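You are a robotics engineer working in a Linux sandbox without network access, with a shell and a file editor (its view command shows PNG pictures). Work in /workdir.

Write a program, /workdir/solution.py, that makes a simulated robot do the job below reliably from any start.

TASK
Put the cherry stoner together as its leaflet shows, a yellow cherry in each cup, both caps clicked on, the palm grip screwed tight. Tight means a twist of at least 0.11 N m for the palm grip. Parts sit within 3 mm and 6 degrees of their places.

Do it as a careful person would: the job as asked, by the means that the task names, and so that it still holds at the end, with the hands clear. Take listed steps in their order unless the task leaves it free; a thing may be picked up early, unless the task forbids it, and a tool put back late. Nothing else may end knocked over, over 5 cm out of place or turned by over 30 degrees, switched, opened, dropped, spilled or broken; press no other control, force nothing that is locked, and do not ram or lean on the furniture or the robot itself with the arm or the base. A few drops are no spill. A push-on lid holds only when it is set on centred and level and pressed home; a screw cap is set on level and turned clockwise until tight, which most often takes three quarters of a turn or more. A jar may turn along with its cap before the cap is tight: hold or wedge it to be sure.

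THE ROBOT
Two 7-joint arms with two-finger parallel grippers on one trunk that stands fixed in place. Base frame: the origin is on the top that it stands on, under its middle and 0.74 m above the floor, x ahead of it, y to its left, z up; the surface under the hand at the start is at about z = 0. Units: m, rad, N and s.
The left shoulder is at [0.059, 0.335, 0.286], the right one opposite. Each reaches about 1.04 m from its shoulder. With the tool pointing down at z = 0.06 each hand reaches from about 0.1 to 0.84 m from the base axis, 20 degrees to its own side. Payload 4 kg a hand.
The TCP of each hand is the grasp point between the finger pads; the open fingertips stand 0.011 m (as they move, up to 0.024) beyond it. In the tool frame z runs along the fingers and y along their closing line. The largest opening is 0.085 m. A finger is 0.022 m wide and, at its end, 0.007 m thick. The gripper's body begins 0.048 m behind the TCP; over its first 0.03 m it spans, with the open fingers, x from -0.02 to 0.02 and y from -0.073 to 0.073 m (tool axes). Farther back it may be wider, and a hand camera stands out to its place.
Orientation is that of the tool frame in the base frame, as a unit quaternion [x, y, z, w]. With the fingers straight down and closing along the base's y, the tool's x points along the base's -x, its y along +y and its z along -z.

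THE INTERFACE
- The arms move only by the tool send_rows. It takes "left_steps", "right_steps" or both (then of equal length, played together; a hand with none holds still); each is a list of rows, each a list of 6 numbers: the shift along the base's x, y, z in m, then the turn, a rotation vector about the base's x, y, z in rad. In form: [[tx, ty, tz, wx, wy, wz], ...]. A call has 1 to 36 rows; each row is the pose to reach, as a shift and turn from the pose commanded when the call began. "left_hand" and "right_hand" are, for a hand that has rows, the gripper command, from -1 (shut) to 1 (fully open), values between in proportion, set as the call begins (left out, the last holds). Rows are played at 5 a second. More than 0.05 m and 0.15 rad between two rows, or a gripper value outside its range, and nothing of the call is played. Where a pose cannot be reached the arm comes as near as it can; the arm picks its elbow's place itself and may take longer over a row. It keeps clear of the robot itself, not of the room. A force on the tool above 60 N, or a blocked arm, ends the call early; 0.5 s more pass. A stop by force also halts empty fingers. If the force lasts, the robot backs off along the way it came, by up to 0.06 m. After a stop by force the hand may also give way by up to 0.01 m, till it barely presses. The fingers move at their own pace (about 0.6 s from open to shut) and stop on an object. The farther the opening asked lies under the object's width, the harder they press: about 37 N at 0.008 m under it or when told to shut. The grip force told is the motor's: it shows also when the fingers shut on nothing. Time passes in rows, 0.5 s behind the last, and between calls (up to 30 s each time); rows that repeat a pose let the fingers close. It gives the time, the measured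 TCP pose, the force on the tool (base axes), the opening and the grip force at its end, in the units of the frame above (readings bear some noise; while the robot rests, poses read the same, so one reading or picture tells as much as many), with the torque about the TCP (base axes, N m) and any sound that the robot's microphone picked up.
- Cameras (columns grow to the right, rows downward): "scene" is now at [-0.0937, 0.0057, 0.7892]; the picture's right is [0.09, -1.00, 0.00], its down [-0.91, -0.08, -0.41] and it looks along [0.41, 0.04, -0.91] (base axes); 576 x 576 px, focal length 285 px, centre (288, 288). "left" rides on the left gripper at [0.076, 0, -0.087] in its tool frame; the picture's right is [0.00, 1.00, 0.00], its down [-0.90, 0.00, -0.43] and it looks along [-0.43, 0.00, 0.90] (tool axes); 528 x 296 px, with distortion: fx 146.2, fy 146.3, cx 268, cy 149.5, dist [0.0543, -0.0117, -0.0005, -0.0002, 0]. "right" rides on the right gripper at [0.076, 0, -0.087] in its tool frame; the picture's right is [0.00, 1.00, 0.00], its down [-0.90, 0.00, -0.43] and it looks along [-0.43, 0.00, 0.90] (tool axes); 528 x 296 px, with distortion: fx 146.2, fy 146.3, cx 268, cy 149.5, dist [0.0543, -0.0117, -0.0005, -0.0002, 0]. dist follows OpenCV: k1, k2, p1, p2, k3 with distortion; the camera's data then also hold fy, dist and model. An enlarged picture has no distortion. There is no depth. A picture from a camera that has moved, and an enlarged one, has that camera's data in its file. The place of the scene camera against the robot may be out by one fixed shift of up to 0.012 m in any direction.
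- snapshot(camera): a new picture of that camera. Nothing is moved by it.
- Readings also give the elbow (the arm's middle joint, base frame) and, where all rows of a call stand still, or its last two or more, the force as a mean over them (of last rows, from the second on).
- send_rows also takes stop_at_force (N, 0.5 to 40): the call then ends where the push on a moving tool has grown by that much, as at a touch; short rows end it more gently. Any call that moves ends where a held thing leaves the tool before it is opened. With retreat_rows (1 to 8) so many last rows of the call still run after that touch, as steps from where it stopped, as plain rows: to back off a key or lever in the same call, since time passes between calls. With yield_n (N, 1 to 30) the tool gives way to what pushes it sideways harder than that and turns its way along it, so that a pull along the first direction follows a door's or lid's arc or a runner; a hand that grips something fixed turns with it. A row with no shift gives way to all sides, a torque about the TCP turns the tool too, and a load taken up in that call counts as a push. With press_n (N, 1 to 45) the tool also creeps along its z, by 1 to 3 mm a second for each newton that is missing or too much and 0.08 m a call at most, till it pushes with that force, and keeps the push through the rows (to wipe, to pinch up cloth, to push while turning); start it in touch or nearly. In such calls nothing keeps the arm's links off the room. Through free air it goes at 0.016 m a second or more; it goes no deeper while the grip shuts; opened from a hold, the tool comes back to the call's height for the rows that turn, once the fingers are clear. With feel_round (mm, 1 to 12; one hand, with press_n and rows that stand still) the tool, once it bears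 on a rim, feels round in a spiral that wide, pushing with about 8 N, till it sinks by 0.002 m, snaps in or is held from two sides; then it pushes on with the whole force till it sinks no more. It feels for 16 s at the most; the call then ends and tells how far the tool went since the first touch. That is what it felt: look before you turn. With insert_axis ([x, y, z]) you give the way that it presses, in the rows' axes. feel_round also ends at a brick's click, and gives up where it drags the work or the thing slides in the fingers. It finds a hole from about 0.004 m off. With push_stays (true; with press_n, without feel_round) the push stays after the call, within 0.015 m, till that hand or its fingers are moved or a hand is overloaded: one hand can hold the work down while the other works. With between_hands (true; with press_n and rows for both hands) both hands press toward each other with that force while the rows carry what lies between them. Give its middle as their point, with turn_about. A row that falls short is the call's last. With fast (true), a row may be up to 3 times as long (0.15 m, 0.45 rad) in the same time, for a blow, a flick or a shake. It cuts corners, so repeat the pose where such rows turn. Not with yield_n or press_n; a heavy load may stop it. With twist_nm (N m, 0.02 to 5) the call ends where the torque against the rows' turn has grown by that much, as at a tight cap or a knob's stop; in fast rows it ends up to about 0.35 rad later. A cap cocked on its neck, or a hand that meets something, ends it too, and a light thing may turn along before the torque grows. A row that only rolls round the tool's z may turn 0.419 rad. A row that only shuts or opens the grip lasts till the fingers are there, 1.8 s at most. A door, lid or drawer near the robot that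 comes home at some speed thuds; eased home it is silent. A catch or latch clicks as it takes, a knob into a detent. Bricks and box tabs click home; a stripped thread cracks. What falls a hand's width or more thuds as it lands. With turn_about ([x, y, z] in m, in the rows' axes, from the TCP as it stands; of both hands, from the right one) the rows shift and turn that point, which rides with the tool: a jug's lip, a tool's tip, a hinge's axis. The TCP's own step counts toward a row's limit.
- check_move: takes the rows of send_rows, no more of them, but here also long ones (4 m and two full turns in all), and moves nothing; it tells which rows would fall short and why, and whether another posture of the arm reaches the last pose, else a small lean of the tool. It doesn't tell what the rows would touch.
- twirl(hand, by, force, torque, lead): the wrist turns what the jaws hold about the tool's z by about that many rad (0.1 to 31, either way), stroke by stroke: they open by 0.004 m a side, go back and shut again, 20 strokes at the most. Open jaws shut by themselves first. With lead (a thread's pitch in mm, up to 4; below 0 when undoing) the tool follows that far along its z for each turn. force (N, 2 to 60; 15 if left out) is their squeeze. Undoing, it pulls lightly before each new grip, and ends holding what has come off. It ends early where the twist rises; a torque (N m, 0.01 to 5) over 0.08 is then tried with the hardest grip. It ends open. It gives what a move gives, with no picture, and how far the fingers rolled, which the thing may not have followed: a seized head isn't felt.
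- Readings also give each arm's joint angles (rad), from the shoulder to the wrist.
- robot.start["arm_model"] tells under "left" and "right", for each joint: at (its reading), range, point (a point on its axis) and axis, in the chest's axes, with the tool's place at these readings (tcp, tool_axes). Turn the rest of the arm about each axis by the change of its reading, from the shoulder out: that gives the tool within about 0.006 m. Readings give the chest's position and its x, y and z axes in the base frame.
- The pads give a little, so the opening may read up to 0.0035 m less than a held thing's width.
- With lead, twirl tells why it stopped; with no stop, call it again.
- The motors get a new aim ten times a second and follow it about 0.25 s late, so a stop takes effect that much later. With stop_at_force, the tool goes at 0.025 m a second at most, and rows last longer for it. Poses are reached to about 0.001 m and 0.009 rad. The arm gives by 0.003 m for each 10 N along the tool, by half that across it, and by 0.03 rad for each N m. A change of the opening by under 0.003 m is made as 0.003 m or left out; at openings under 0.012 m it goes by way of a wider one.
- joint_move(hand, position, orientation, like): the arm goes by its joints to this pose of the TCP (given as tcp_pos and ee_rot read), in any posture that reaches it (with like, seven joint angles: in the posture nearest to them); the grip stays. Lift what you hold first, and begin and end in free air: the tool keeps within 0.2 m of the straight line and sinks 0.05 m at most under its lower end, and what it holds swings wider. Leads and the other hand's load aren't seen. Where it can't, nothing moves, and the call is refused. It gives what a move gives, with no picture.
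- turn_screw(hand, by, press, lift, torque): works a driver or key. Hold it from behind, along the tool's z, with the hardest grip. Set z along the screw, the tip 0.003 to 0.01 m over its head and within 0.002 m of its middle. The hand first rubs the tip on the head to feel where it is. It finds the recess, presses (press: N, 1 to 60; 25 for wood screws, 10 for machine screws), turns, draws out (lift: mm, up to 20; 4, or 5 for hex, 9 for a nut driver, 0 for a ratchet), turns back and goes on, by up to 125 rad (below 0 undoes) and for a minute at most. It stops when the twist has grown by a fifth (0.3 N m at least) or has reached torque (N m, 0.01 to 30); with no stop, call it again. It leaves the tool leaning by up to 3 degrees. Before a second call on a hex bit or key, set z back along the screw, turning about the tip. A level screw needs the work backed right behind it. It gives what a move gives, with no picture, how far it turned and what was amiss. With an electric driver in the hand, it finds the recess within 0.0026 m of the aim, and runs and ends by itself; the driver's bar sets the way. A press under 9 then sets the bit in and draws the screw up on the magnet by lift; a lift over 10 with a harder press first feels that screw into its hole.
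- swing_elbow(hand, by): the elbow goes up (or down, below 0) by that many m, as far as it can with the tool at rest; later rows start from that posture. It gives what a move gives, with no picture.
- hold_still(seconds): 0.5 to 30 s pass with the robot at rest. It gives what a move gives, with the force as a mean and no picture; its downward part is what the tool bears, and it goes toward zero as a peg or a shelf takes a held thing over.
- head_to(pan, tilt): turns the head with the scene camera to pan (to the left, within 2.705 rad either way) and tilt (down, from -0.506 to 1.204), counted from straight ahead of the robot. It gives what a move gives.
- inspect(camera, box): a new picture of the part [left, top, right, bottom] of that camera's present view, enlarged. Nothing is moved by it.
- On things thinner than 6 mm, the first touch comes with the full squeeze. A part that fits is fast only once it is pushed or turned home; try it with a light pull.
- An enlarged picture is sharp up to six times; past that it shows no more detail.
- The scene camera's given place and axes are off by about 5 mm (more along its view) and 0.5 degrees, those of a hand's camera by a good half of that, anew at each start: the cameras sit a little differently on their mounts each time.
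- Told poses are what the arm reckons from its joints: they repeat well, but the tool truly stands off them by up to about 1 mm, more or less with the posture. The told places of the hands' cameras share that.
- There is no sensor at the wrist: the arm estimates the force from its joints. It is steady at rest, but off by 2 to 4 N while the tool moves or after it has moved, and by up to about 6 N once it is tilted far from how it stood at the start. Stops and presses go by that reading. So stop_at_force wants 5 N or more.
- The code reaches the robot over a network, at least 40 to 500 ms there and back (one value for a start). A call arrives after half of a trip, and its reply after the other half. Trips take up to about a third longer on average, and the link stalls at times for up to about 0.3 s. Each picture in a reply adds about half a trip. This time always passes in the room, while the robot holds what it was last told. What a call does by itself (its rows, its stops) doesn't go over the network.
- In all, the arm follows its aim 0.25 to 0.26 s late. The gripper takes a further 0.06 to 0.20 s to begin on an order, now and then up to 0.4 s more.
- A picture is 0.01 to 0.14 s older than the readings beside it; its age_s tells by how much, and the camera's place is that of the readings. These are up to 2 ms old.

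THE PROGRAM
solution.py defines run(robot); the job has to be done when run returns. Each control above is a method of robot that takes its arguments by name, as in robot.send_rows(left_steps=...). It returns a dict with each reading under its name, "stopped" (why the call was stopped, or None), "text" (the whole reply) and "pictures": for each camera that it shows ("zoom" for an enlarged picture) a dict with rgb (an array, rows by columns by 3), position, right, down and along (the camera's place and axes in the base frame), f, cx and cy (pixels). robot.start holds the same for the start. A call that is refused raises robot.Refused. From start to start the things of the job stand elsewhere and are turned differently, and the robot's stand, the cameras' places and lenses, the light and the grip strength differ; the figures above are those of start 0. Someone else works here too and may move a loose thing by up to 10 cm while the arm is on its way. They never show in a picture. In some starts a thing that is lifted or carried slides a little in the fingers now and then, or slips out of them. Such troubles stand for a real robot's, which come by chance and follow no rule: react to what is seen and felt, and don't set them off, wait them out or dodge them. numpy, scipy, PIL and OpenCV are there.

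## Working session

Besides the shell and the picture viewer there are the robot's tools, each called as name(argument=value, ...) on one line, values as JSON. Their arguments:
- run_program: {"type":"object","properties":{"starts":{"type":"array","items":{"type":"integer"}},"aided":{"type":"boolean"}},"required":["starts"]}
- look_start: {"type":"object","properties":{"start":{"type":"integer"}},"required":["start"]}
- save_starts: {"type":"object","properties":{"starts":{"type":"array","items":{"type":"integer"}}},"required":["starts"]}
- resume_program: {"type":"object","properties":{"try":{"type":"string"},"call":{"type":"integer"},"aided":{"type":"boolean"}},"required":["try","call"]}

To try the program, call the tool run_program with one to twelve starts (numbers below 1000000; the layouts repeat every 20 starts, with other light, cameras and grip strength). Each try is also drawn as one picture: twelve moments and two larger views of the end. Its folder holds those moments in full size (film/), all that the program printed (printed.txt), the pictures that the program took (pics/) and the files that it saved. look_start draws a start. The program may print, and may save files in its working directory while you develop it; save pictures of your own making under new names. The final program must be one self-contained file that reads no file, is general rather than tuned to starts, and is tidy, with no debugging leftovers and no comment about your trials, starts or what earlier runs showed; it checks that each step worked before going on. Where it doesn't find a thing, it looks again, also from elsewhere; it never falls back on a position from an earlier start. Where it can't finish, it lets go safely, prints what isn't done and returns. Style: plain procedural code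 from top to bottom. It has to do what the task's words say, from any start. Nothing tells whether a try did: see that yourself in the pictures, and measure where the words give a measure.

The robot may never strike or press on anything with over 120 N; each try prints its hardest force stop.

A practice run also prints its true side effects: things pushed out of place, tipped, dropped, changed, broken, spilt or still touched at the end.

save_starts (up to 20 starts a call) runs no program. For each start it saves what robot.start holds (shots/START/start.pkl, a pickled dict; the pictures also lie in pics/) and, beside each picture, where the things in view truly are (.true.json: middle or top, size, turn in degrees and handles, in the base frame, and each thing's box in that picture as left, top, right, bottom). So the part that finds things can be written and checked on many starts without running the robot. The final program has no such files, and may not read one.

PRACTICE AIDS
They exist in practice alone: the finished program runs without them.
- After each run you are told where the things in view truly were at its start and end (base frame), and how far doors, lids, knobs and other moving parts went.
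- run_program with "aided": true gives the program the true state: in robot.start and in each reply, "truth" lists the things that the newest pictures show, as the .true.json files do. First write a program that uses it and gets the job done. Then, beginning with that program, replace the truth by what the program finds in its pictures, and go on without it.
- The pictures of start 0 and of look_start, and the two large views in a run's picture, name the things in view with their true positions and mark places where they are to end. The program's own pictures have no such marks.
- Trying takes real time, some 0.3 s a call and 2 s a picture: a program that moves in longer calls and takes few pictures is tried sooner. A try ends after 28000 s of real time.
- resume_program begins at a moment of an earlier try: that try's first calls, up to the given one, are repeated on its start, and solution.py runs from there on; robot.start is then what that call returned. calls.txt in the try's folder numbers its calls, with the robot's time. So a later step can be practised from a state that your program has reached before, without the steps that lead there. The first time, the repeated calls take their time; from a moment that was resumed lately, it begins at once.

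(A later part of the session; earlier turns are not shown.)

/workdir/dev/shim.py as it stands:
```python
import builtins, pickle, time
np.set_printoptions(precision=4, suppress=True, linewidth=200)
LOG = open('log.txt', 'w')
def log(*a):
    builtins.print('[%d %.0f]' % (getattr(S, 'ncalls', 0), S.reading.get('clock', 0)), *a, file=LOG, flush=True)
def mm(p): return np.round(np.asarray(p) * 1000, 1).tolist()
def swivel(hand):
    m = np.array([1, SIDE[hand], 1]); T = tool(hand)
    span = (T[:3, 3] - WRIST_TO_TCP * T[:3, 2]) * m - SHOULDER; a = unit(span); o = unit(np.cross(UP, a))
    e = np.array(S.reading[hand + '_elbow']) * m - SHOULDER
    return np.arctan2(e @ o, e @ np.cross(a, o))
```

run_program(starts=[20,21,22,23,24,25,26,27,28,29], aided=true)

```text
start 20: the program ran to its end; ended at 41 s after 51 calls; force stops 0; side effects: none; picture: runs/010_start20/film.png
truly, at the start (base frame, m): stone tray middle [0.463, 0.284, 0.012], turned -103.0 degrees; cup plate middle [0.253, -0.02, 0.005], turned -90.0 degrees; yellow cherry middle [0.288, -0.007, 0.012], turned -93.0 degrees; yellow cherry middle [0.383, 0.297, 0.012], turned -138.0 degrees; yellow cherry middle [0.27, -0.06, 0.022], turned 40.0 degrees; yellow cherry middle [0.123, 0.23, 0.012], turned 119.0 degrees; yellow cherry middle [0.271, -0.134, 0.022], turned 75.0 degrees; yellow cherry middle [0.17, 0.094, 0.012], turned -156.0 degrees; return spring middle [0.283, -0.334, 0.028], turned -68.0 degrees; return spring middle [0.271, -0.173, 0.028], turned -133.0 degrees; punch bar middle [0.486, -0.016, 0.037], turned 84.0 degrees; post cap middle [0.142, -0.027, 0.01], turned -132.0 degrees; post cap middle [0.48, -0.299, 0.01], turned 25.0 degrees; palm grip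 middle [0.149, -0.148, 0.017], turned 62.0 degrees; cherry holder middle [0.318, 0.24, 0.007], turned -90.0 degrees; punch bar holder middle [0.49, 0.015, 0.023], turned -96.0 degrees
truly, at the end (base frame, m): stone tray middle [0.463, 0.284, 0.012], turned -103.0 degrees; cup plate middle [0.253, -0.02, 0.005], turned -90.0 degrees; yellow cherry middle [0.288, -0.007, 0.012], turned -93.0 degrees; yellow cherry middle [0.383, 0.297, 0.012], turned -138.0 degrees; yellow cherry middle [0.27, -0.06, 0.022], turned 40.0 degrees; yellow cherry middle [0.123, 0.23, 0.012], turned 119.0 degrees; yellow cherry middle [0.271, -0.134, 0.022], turned 75.0 degrees; yellow cherry middle [0.17, 0.094, 0.012], turned -156.0 degrees; return spring middle [0.283, -0.334, 0.028], turned -68.0 degrees; return spring middle [0.271, -0.173, 0.028], turned -133.0 degrees; punch bar middle [0.486, -0.016, 0.037], turned 84.0 degrees; post cap middle [0.142, -0.027, 0.01], turned -132.0 degrees; post cap middle [0.48, -0.299, 0.01], turned 25.0 degrees; palm grip middle [0.149, -0.148, 0.017], turned 62.0 degrees; spring holder middle [0.428, -0.27, 0.016], turned -90.0 degrees; cherry holder middle [0.318, 0.24, 0.007], turned -90.0 degrees

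start 21: the program ran to its end; ended at 40 s after 51 calls; force stops 0; side effects: none; picture: runs/010_start21/film.png
truly, at the start (base frame, m): stone tray middle [0.398, 0.295, 0.012], turned -90.0 degrees; cup plate middle [0.19, 0.068, 0.005], turned 78.0 degrees; yellow cherry middle [0.492, 0.27, 0.012], turned -115.0 degrees; yellow cherry middle [0.039, 0.165, 0.012], turned 116.0 degrees; yellow cherry middle [0.134, 0.28, 0.012], turned 179.0 degrees; yellow cherry middle [0.183, 0.329, 0.012], turned -35.0 degrees; yellow cherry middle [0.343, 0.263, 0.012], turned 173.0 degrees; yellow cherry middle [0.201, 0.077, 0.022], turned -120.0 degrees; return spring middle [0.163, -0.099, 0.007], turned -12.0 degrees; return spring middle [0.333, -0.316, 0.028], turned 171.0 degrees; punch bar middle [0.415, 0.011, 0.037], turned -82.0 degrees; post cap middle [0.155, -0.183, 0.01], turned 62.0 degrees; post cap middle [0.159, -0.309, 0.01], turned 141.0 degrees; palm grip middle [0.212, -0.134, 0.017], turned -164.0 degrees; spring holder middle [0.378, -0.22, 0.016], turned -90.0 degrees; cherry stoner leaflet middle [0.578, -0.005, 0.133], turned -89.0 degrees
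truly, at the end (base frame, m): stone tray middle [0.398, 0.295, 0.012], turned -90.0 degrees; cup plate middle [0.19, 0.068, 0.005], turned 78.0 degrees; yellow cherry middle [0.492, 0.27, 0.012], turned -115.0 degrees; yellow cherry middle [0.039, 0.165, 0.012], turned 116.0 degrees; yellow cherry middle [0.134, 0.28, 0.012], turned 179.0 degrees; yellow cherry middle [0.183, 0.329, 0.012], turned -35.0 degrees; yellow cherry middle [0.343, 0.263, 0.012], turned 173.0 degrees; yellow cherry middle [0.201, 0.077, 0.022], turned -120.0 degrees; return spring middle [0.163, -0.099, 0.007], turned -12.0 degrees; return spring middle [0.333, -0.316, 0.028], turned 171.0 degrees; punch bar middle [0.415, 0.011, 0.037], turned -82.0 degrees; post cap middle [0.155, -0.183, 0.01], turned 62.0 degrees; post cap middle [0.159, -0.309, 0.01], turned 141.0 degrees; palm grip middle [0.212, -0.134, 0.017], turned -164.0 degrees; spring holder middle [0.378, -0.22, 0.016], turned -90.0 degrees; orange basil pot middle [0.338, -0.395, 0.046], turned -90.0 degrees

start 22: the program ran to its end; ended at 47 s after 51 calls; force stops 0; side effects: none; picture: runs/010_start22/film.png
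truly, at the start (base frame, m): stone tray middle [0.463, 0.221, 0.012], turned -93.0 degrees; cup plate middle [0.277, -0.003, 0.005], turned -90.0 degrees; yellow cherry middle [0.122, 0.093, 0.012], turned -136.0 degrees; yellow cherry middle [0.394, 0.353, 0.012], turned -117.0 degrees; yellow cherry middle [0.137, 0.268, 0.012], turned 23.0 degrees; yellow cherry middle [0.405, 0.306, 0.012], turned -92.0 degrees; yellow cherry middle [0.398, 0.263, 0.012], turned -104.0 degrees; yellow cherry middle [0.159, -0.095, 0.012], turned -54.0 degrees; return spring middle [0.243, -0.21, 0.028], turned -106.0 degrees; return spring middle [0.333, -0.359, 0.028], turned -39.0 degrees; punch bar middle [0.453, -0.066, 0.037], turned -90.0 degrees; post cap middle [0.505, 0.033, 0.01], turned -129.0 degrees; palm grip middle [0.322, -0.207, 0.017], turned 84.0 degrees; stoner base middle [0.358, -0.02, 0.068], turned -90.0 degrees; cherry holder middle [0.318, 0.24, 0.007], turned -90.0 degrees; punch bar holder middle [0.453, -0.066, 0.023], turned -90.0 degrees
truly, at the end (base frame, m): stone tray middle [0.463, 0.221, 0.012], turned -93.0 degrees; cup plate middle [0.277, -0.003, 0.005], turned -90.0 degrees; yellow cherry middle [0.122, 0.093, 0.012], turned -136.0 degrees; yellow cherry middle [0.394, 0.353, 0.012], turned -117.0 degrees; yellow cherry middle [0.137, 0.268, 0.012], turned 23.0 degrees; yellow cherry middle [0.405, 0.306, 0.012], turned -92.0 degrees; yellow cherry middle [0.398, 0.263, 0.012], turned -104.0 degrees; yellow cherry middle [0.159, -0.095, 0.012], turned -54.0 degrees; return spring middle [0.243, -0.21, 0.028], turned -106.0 degrees; return spring middle [0.333, -0.359, 0.028], turned -39.0 degrees; punch bar middle [0.453, -0.066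, 0.037], turned -90.0 degrees; post cap middle [0.13, -0.17, 0.01], turned 103.0 degrees; post cap middle [0.505, 0.033, 0.01], turned -129.0 degrees; palm grip middle [0.322, -0.207, 0.017], turned 84.0 degrees; spring holder middle [0.428, -0.27, 0.016], turned -90.0 degrees; cherry holder middle [0.318, 0.24, 0.007], turned -90.0 degrees

start 23: the program ran to its end; ended at 24 s after 51 calls; force stops 0; side effects: none; picture: runs/010_start23/film.png
truly, at the start (base frame, m): stone tray middle [0.478, 0.284, 0.012], turned 111.0 degrees; cup plate middle [0.253, -0.02, 0.005], turned -90.0 degrees; yellow cherry middle [0.222, 0.325, 0.012], turned 141.0 degrees; yellow cherry middle [0.301, -0.006, 0.012], turned 91.0 degrees; yellow cherry middle [0.17, 0.024, 0.012], turned -164.0 degrees; yellow cherry middle [0.17, 0.114, 0.012], turned -120.0 degrees; yellow cherry middle [0.067, 0.064, 0.012], turned 3.0 degrees; yellow cherry middle [0.264, 0.081, 0.022], turned 68.0 degrees; return spring middle [0.213, -0.004, 0.028], turned 80.0 degrees; return spring middle [0.372, -0.275, 0.028], turned 10.0 degrees; punch bar middle [0.507, -0.05, 0.037], turned -92.0 degrees; post cap middle [0.505, -0.271, 0.01], turned -160.0 degrees; post cap middle [0.216, -0.227, 0.01], turned 54.0 degrees; palm grip middle [0.11, -0.207, 0.017], turned -68.0 degrees; spring holder middle [0.428, -0.27, 0.016], turned -90.0 degrees; stoner base middle [0.358, -0.02, 0.068], turned -90.0 degrees
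truly, at the end (base frame, m): stone tray middle [0.478, 0.284, 0.012], turned 111.0 degrees; cup plate middle [0.253, -0.02, 0.005], turned -90.0 degrees; yellow cherry middle [0.222, 0.325, 0.012], turned 141.0 degrees; yellow cherry middle [0.301, -0.006, 0.012], turned 91.0 degrees; yellow cherry middle [0.17, 0.024, 0.012], turned -164.0 degrees; yellow cherry middle [0.17, 0.114, 0.012], turned -120.0 degrees; yellow cherry middle [0.067, 0.064, 0.012], turned 3.0 degrees; yellow cherry middle [0.264, 0.081, 0.022], turned 68.0 degrees; return spring middle [0.213, -0.004, 0.028], turned 80.0 degrees; return spring middle [0.372, -0.275, 0.028], turned 10.0 degrees; punch bar middle [0.507, -0.05, 0.037], turned -92.0 degrees; post cap middle [0.505, -0.271, 0.01], turned -160.0 degrees; post cap middle [0.216, -0.227, 0.01], turned 54.0 degrees; palm grip middle [0.11, -0.207, 0.017], turned -68.0 degrees; spring holder middle [0.428, -0.27, 0.016], turned -90.0 degrees; cherry holder middle [0.318, 0.24, 0.007], turned -90.0 degrees

start 24: the program ran to its end; ended at 29 s after 51 calls; force stops 0; side effects: none; picture: runs/010_start24/film.png
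truly, at the start (base frame, m): stone tray middle [0.448, 0.245, 0.012], turned -90.0 degrees; cup plate middle [0.242, -0.026, 0.005], turned -90.0 degrees; yellow cherry middle [0.594, 0.227, 0.012], turned -143.0 degrees; yellow cherry middle [0.346, 0.383, 0.012], turned -139.0 degrees; yellow cherry middle [0.158, 0.126, 0.012], turned -48.0 degrees; yellow cherry middle [0.506, 0.139, 0.012], turned 41.0 degrees; yellow cherry middle [0.155, 0.357, 0.012], turned -159.0 degrees; yellow cherry middle [0.389, 0.313, 0.012], turned -50.0 degrees; return spring middle [0.495, -0.166, 0.028], turned 120.0 degrees; return spring middle [0.284, -0.308, 0.028], turned -42.0 degrees; punch bar middle [0.132, 0.083, 0.012], turned 104.0 degrees; post cap middle [0.186, -0.182, 0.01], turned -114.0 degrees; post cap middle [0.177, -0.118, 0.01], turned -174.0 degrees; palm grip middle [0.583, -0.362, 0.017], turned 114.0 degrees; stoner base middle [0.358, -0.02, 0.068], turned -90.0 degrees; punch bar holder middle [0.473, -0.02, 0.023], turned -90.0 degrees
truly, at the end (base frame, m): stone tray middle [0.448, 0.245, 0.012], turned -90.0 degrees; cup plate middle [0.242, -0.026, 0.005], turned -90.0 degrees; yellow cherry middle [0.594, 0.227, 0.012], turned -143.0 degrees; yellow cherry middle [0.346, 0.383, 0.012], turned -139.0 degrees; yellow cherry middle [0.158, 0.126, 0.012], turned -48.0 degrees; yellow cherry middle [0.506, 0.139, 0.012], turned 41.0 degrees; yellow cherry middle [0.155, 0.357, 0.012], turned -159.0 degrees; yellow cherry middle [0.389, 0.313, 0.012], turned -50.0 degrees; return spring middle [0.495, -0.166, 0.028], turned 120.0 degrees; return spring middle [0.284, -0.308, 0.028], turned -42.0 degrees; punch bar middle [0.132, 0.083,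 0.012], turned 104.0 degrees; post cap middle [0.186, -0.182, 0.01], turned -114.0 degrees; post cap middle [0.177, -0.118, 0.01], turned -174.0 degrees; palm grip middle [0.583, -0.362, 0.017], turned 114.0 degrees; spring holder middle [0.428, -0.27, 0.016], turned -90.0 degrees; cherry holder middle [0.318, 0.24, 0.007], turned -90.0 degrees

start 25: the program ran to its end; ended at 27 s after 51 calls; force stops 0; side effects: none; picture: runs/010_start25/film.png
truly, at the start (base frame, m): stone tray middle [0.496, 0.321, 0.012], turned 3.0 degrees; cup plate middle [0.261, -0.017, 0.005], turned -92.0 degrees; yellow cherry middle [0.398, 0.251, 0.012], turned 95.0 degrees; yellow cherry middle [0.2, -0.004, 0.012], turned -74.0 degrees; yellow cherry middle [0.188, 0.059, 0.012], turned 18.0 degrees; yellow cherry middle [0.259, -0.065, 0.019], turned -73.0 degrees; yellow cherry middle [0.191, -0.098, 0.012], turned 60.0 degrees; yellow cherry middle [0.214, 0.159, 0.012], turned -13.0 degrees; return spring middle [0.161, -0.189, 0.028], turned 155.0 degrees; return spring middle [0.165, -0.276, 0.028], turned 138.0 degrees; punch bar middle [0.448, 0.058, 0.037], turned -93.0 degrees; post cap middle [0.512, -0.379, 0.01], turned 101.0 degrees; post cap middle [0.287, -0.342, 0.01], turned 50.0 degrees; palm grip middle [0.313, -0.254, 0.017], turned -118.0 degrees; cherry stoner leaflet middle [0.6, -0.008, 0.133], turned -90.0 degrees; punch bar holder middle [0.448, 0.058, 0.023], turned -93.0 degrees
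truly, at the end (base frame, m): stone tray middle [0.496, 0.321, 0.012], turned 3.0 degrees; cup plate middle [0.261, -0.017, 0.005], turned -92.0 degrees; yellow cherry middle [0.398, 0.251, 0.012], turned 95.0 degrees; yellow cherry middle [0.2, -0.004, 0.012], turned -74.0 degrees; yellow cherry middle [0.188, 0.059, 0.012], turned 18.0 degrees; yellow cherry middle [0.259, -0.065, 0.019], turned -73.0 degrees; yellow cherry middle [0.191, -0.098, 0.012], turned 60.0 degrees; yellow cherry middle [0.214, 0.159, 0.012], turned -13.0 degrees; return spring middle [0.161, -0.189, 0.028], turned 155.0 degrees; return spring middle [0.165, -0.276, 0.028], turned 138.0 degrees; punch bar middle [0.448, 0.058, 0.037], turned -93.0 degrees; post cap middle [0.512, -0.379, 0.01], turned 101.0 degrees; post cap middle [0.287, -0.342, 0.01], turned 50.0 degrees; palm grip middle [0.313, -0.254, 0.017], turned -118.0 degrees; spring holder middle [0.428, -0.27, 0.016], turned -90.0 degrees; punch bar holder middle [0.448, 0.058, 0.023], turned -93.0 degrees

start 26: the program ran to its end; ended at 25 s after 51 calls; force stops 0; side effects: none; picture: runs/010_start26/film.png
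truly, at the start (base frame, m): stone tray middle [0.435, 0.452, 0.012], turned -104.0 degrees; cup plate middle [0.171, 0.287, 0.005], turned -85.0 degrees; yellow cherry middle [0.127, 0.551, 0.012], turned 46.0 degrees; yellow cherry middle [0.15, 0.405, 0.022], turned 69.0 degrees; yellow cherry middle [0.119, 0.482, 0.012], turned -52.0 degrees; yellow cherry middle [0.253, 0.138, 0.012], turned -111.0 degrees; yellow cherry middle [0.506, 0.312, 0.012], turned -7.0 degrees; yellow cherry middle [0.187, 0.523, 0.012], turned 148.0 degrees; return spring middle [0.497, -0.075, 0.028], turned -104.0 degrees; return spring middle [0.4, 0.023, 0.028], turned 92.0 degrees; punch bar middle [0.478, 0.133, 0.037], turned -83.0 degrees; post cap middle [0.32, -0.05, 0.01], turned 58.0 degrees; post cap middle [0.09, 0.118, 0.01], turned 85.0 degrees; palm grip middle [0.147, 0.071, 0.017], turned -68.0 degrees; spring holder middle [0.428, -0.07, 0.016], turned -90.0 degrees; punch bar holder middle [0.478, 0.133, 0.023], turned -83.0 degrees
truly, at the end (base frame, m): stone tray middle [0.435, 0.452, 0.012], turned -104.0 degrees; cup plate middle [0.171, 0.287, 0.005], turned -85.0 degrees; yellow cherry middle [0.127, 0.551, 0.012], turned 46.0 degrees; yellow cherry middle [0.119, 0.482, 0.012], turned -52.0 degrees; yellow cherry middle [0.253, 0.138, 0.012], turned -111.0 degrees; yellow cherry middle [0.506, 0.312, 0.012], turned -7.0 degrees; yellow cherry middle [0.187, 0.523, 0.012], turned 148.0 degrees; return spring middle [0.497, -0.075, 0.028], turned -104.0 degrees; return spring middle [0.4, 0.023, 0.028], turned 92.0 degrees; punch bar middle [0.478, 0.133, 0.037], turned -83.0 degrees; post cap middle [0.32, -0.05, 0.01], turned 58.0 degrees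; post cap middle [0.09, 0.118, 0.01], turned 85.0 degrees; palm grip middle [0.147, 0.071, 0.017], turned -68.0 degrees; orange basil pot middle [0.388, -0.245, 0.046], turned -90.0 degrees; blue chive pot middle [0.438, -0.335, 0.057], turned -90.0 degrees; stoner base middle [0.358, 0.18, 0.068], turned -90.0 degrees

start 27: the program ran to its end; ended at 22 s after 51 calls; force stops 0; side effects: none; picture: runs/010_start27/film.png
truly, at the start (base frame, m): stone tray middle [0.479, 0.259, 0.012], turned 90.0 degrees; cup plate middle [0.253, -0.02, 0.005], turned -90.0 degrees; yellow cherry middle [0.413, 0.204, 0.012], turned -179.0 degrees; yellow cherry middle [0.286, 0.055, 0.012], turned 4.0 degrees; yellow cherry middle [0.193, -0.054, 0.012], turned 171.0 degrees; yellow cherry middle [0.143, 0.09, 0.012], turned 125.0 degrees; yellow cherry middle [0.29, 0.35, 0.012], turned 160.0 degrees; yellow cherry middle [0.177, -0.009, 0.012], turned -131.0 degrees; return spring middle [0.174, -0.275, 0.028], turned -155.0 degrees; return spring middle [0.214, -0.336, 0.028], turned 169.0 degrees; punch bar middle [0.497, 0.011, 0.037], turned -94.0 degrees; post cap middle [0.501, -0.208, 0.01], turned 125.0 degrees; post cap middle [0.281, -0.264, 0.01], turned -104.0 degrees; palm grip middle [0.216, -0.197, 0.017], turned -33.0 degrees; cherry holder middle [0.318, 0.24, 0.007], turned -90.0 degrees; stoner base middle [0.358, -0.02, 0.068], turned -90.0 degrees
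truly, at the end (base frame, m): stone tray middle [0.479, 0.259, 0.012], turned 90.0 degrees; cup plate middle [0.253, -0.02, 0.005], turned -90.0 degrees; yellow cherry middle [0.413, 0.204, 0.012], turned -179.0 degrees; yellow cherry middle [0.286, 0.055, 0.012], turned 4.0 degrees; yellow cherry middle [0.193, -0.054, 0.012], turned 171.0 degrees; yellow cherry middle [0.143, 0.09, 0.012], turned 125.0 degrees; yellow cherry middle [0.29, 0.35, 0.012], turned 160.0 degrees; yellow cherry middle [0.177, -0.009, 0.012], turned -131.0 degrees; return spring middle [0.174, -0.275, 0.028], turned -155.0 degrees; return spring middle [0.214, -0.336, 0.028], turned 169.0 degrees; punch bar middle [0.497, 0.011, 0.037], turned -94.0 degrees; post cap middle [0.501, -0.208, 0.01], turned 125.0 degrees; post cap middle [0.281, -0.264, 0.01], turned -104.0 degrees; palm grip middle [0.216, -0.197, 0.017], turned -33.0 degrees; spring holder middle [0.428, -0.27, 0.016], turned -90.0 degrees; cherry holder middle [0.318, 0.24, 0.007], turned -90.0 degrees

start 28: the program ran to its end; ended at 50 s after 51 calls; force stops 0; side effects: none; picture: runs/010_start28/film.png
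truly, at the start (base frame, m): stone tray middle [0.434, 0.245, 0.012], turned -85.0 degrees; cup plate middle [0.253, -0.02, 0.005], turned -90.0 degrees; yellow cherry middle [0.062, 0.229, 0.012], turned -166.0 degrees; yellow cherry middle [0.17, 0.007, 0.012], turned -88.0 degrees; yellow cherry middle [0.179, 0.114, 0.012], turned -171.0 degrees; yellow cherry middle [0.208, 0.24, 0.012], turned 111.0 degrees; yellow cherry middle [0.263, 0.369, 0.012], turned 100.0 degrees; yellow cherry middle [0.262, 0.065, 0.022], turned 118.0 degrees; return spring middle [0.29, -0.013, 0.028], turned -16.0 degrees; return spring middle [0.217, -0.09, 0.028], turned -85.0 degrees; punch bar middle [0.448, -0.019, 0.037], turned -88.0 degrees; post cap middle [0.314, -0.244, 0.01], turned 35.0 degrees; post cap middle [0.248, -0.255, 0.01], turned 14.0 degrees; palm grip middle [0.256, -0.368, 0.017], turned -164.0 degrees; stoner base middle [0.358, -0.02, 0.068], turned -90.0 degrees; punch bar holder middle [0.448, -0.019, 0.023], turned -88.0 degrees
truly, at the end (base frame, m): stone tray middle [0.434, 0.245, 0.012], turned -85.0 degrees; cup plate middle [0.253, -0.02, 0.005], turned -90.0 degrees; yellow cherry middle [0.062, 0.229, 0.012], turned -166.0 degrees; yellow cherry middle [0.17, 0.007, 0.012], turned -88.0 degrees; yellow cherry middle [0.179, 0.114, 0.012], turned -171.0 degrees; yellow cherry middle [0.208, 0.24, 0.012], turned 111.0 degrees; yellow cherry middle [0.263, 0.369, 0.012], turned 100.0 degrees; yellow cherry middle [0.262, 0.065, 0.022], turned 118.0 degrees; return spring middle [0.29, -0.013, 0.028], turned -16.0 degrees; return spring middle [0.217, -0.09, 0.028], turned -85.0 degrees; punch bar middle [0.448, -0.019, 0.037], turned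 -88.0 degrees; post cap middle [0.314, -0.244, 0.01], turned 35.0 degrees; post cap middle [0.248, -0.255, 0.01], turned 14.0 degrees; palm grip middle [0.256, -0.368, 0.017], turned -164.0 degrees; spring holder middle [0.428, -0.27, 0.016], turned -90.0 degrees; cherry holder middle [0.318, 0.24, 0.007], turned -90.0 degrees

start 29: the program ran to its end; ended at 44 s after 51 calls; force stops 0; side effects: none; picture: runs/010_start29/film.png
truly, at the start (base frame, m): stone tray middle [0.488, 0.385, 0.012], turned -133.0 degrees; cup plate middle [0.17, -0.001, 0.005], turned 91.0 degrees; yellow cherry middle [0.277, 0.433, 0.012], turned 172.0 degrees; yellow cherry middle [0.05, 0.233, 0.012], turned 55.0 degrees; yellow cherry middle [0.332, 0.479, 0.012], turned -149.0 degrees; yellow cherry middle [0.147, 0.338, 0.012], turned -75.0 degrees; yellow cherry middle [0.251, 0.214, 0.012], turned -87.0 degrees; yellow cherry middle [0.168, 0.281, 0.012], turned 12.0 degrees; return spring middle [0.477, -0.149, 0.028], turned 171.0 degrees; return spring middle [0.43, -0.052, 0.028], turned 170.0 degrees; punch bar middle [0.456, 0.137, 0.037], turned -87.0 degrees; post cap middle [0.275, -0.111, 0.01], turned 85.0 degrees; post cap middle [0.256, -0.292, 0.01], turned 13.0 degrees; palm grip middle [0.157, -0.224, 0.017], turned 110.0 degrees; stoner base middle [0.358, 0.08, 0.068], turned -90.0 degrees; cherry stoner leaflet middle [0.623, 0.017, 0.133], turned -96.0 degrees
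truly, at the end (base frame, m): stone tray middle [0.488, 0.385, 0.012], turned -133.0 degrees; cup plate middle [0.17, -0.001, 0.005], turned 91.0 degrees; yellow cherry middle [0.277, 0.433, 0.012], turned 172.0 degrees; yellow cherry middle [0.05, 0.233, 0.012], turned 55.0 degrees; yellow cherry middle [0.332, 0.479, 0.012], turned -149.0 degrees; yellow cherry middle [0.147, 0.338, 0.012], turned -75.0 degrees; yellow cherry middle [0.251, 0.214, 0.012], turned -87.0 degrees; yellow cherry middle [0.168, 0.281, 0.012], turned 12.0 degrees; return spring middle [0.477, -0.149, 0.028], turned 171.0 degrees; return spring middle [0.43, -0.052, 0.028], turned 170.0 degrees; punch bar middle [0.456, 0.137, 0.037], turned -87.0 degrees; post cap middle [0.275, -0.111, 0.01], turned 85.0 degrees; post cap middle [0.256, -0.292, 0.01], turned 13.0 degrees; palm grip middle [0.157, -0.224, 0.017], turned 110.0 degrees; orange basil pot middle [0.388, -0.345, 0.046], turned -90.0 degrees; punch bar holder middle [0.456, 0.137, 0.023], turned -87.0 degrees
```

```bash
cd /workdir; ls runs; grep -h -e yb -e False runs/010*/log.txt; grep -h ' sw ' runs/010*/log.txt | awk '{print $9}' | sort -n | head -5
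```

```text
002_start0
003_start0
004_start0
005_start7
006_start7
007_start7
008_start7
009_start0
009_start6
010_start20
010_start21
010_start22
010_start23
010_start24
010_start25
010_start26
010_start27
010_start28
010_start29
[0 5] yb -0.02
[0 5] yb -0.02
[0 5] yb -0.02
[0 5] yb -0.02
[0 5] yb -0.02
[0 8] yb -0.02
[0 8] yb -0.02
[0 5] yb -0.02
[0 6] yb -0.02
[0 6] yb -0.02
-0.50
-0.32
-0.31
-0.22
-0.20
```

```bash
cd /workdir && python3 - <<'E'
s=open('dev/e7.py').read()
i=s.index("    yb = {"); j=s.index("\n",i)
s=s[:i]+"    ys = [t['centre'][1] for t in truth.values() if t['name'] == 'stone tray']; yb = 0.18 if ys[0] > 0.44 else 0.08 if ys[0] > 0.335 else -0.02; log('yb', yb)"+s[j:]
open('dev/e7.py','w').write(s)
E
cat src/*.py dev/shim.py dev/e7.py > solution.py
```

```text
(no output)
```

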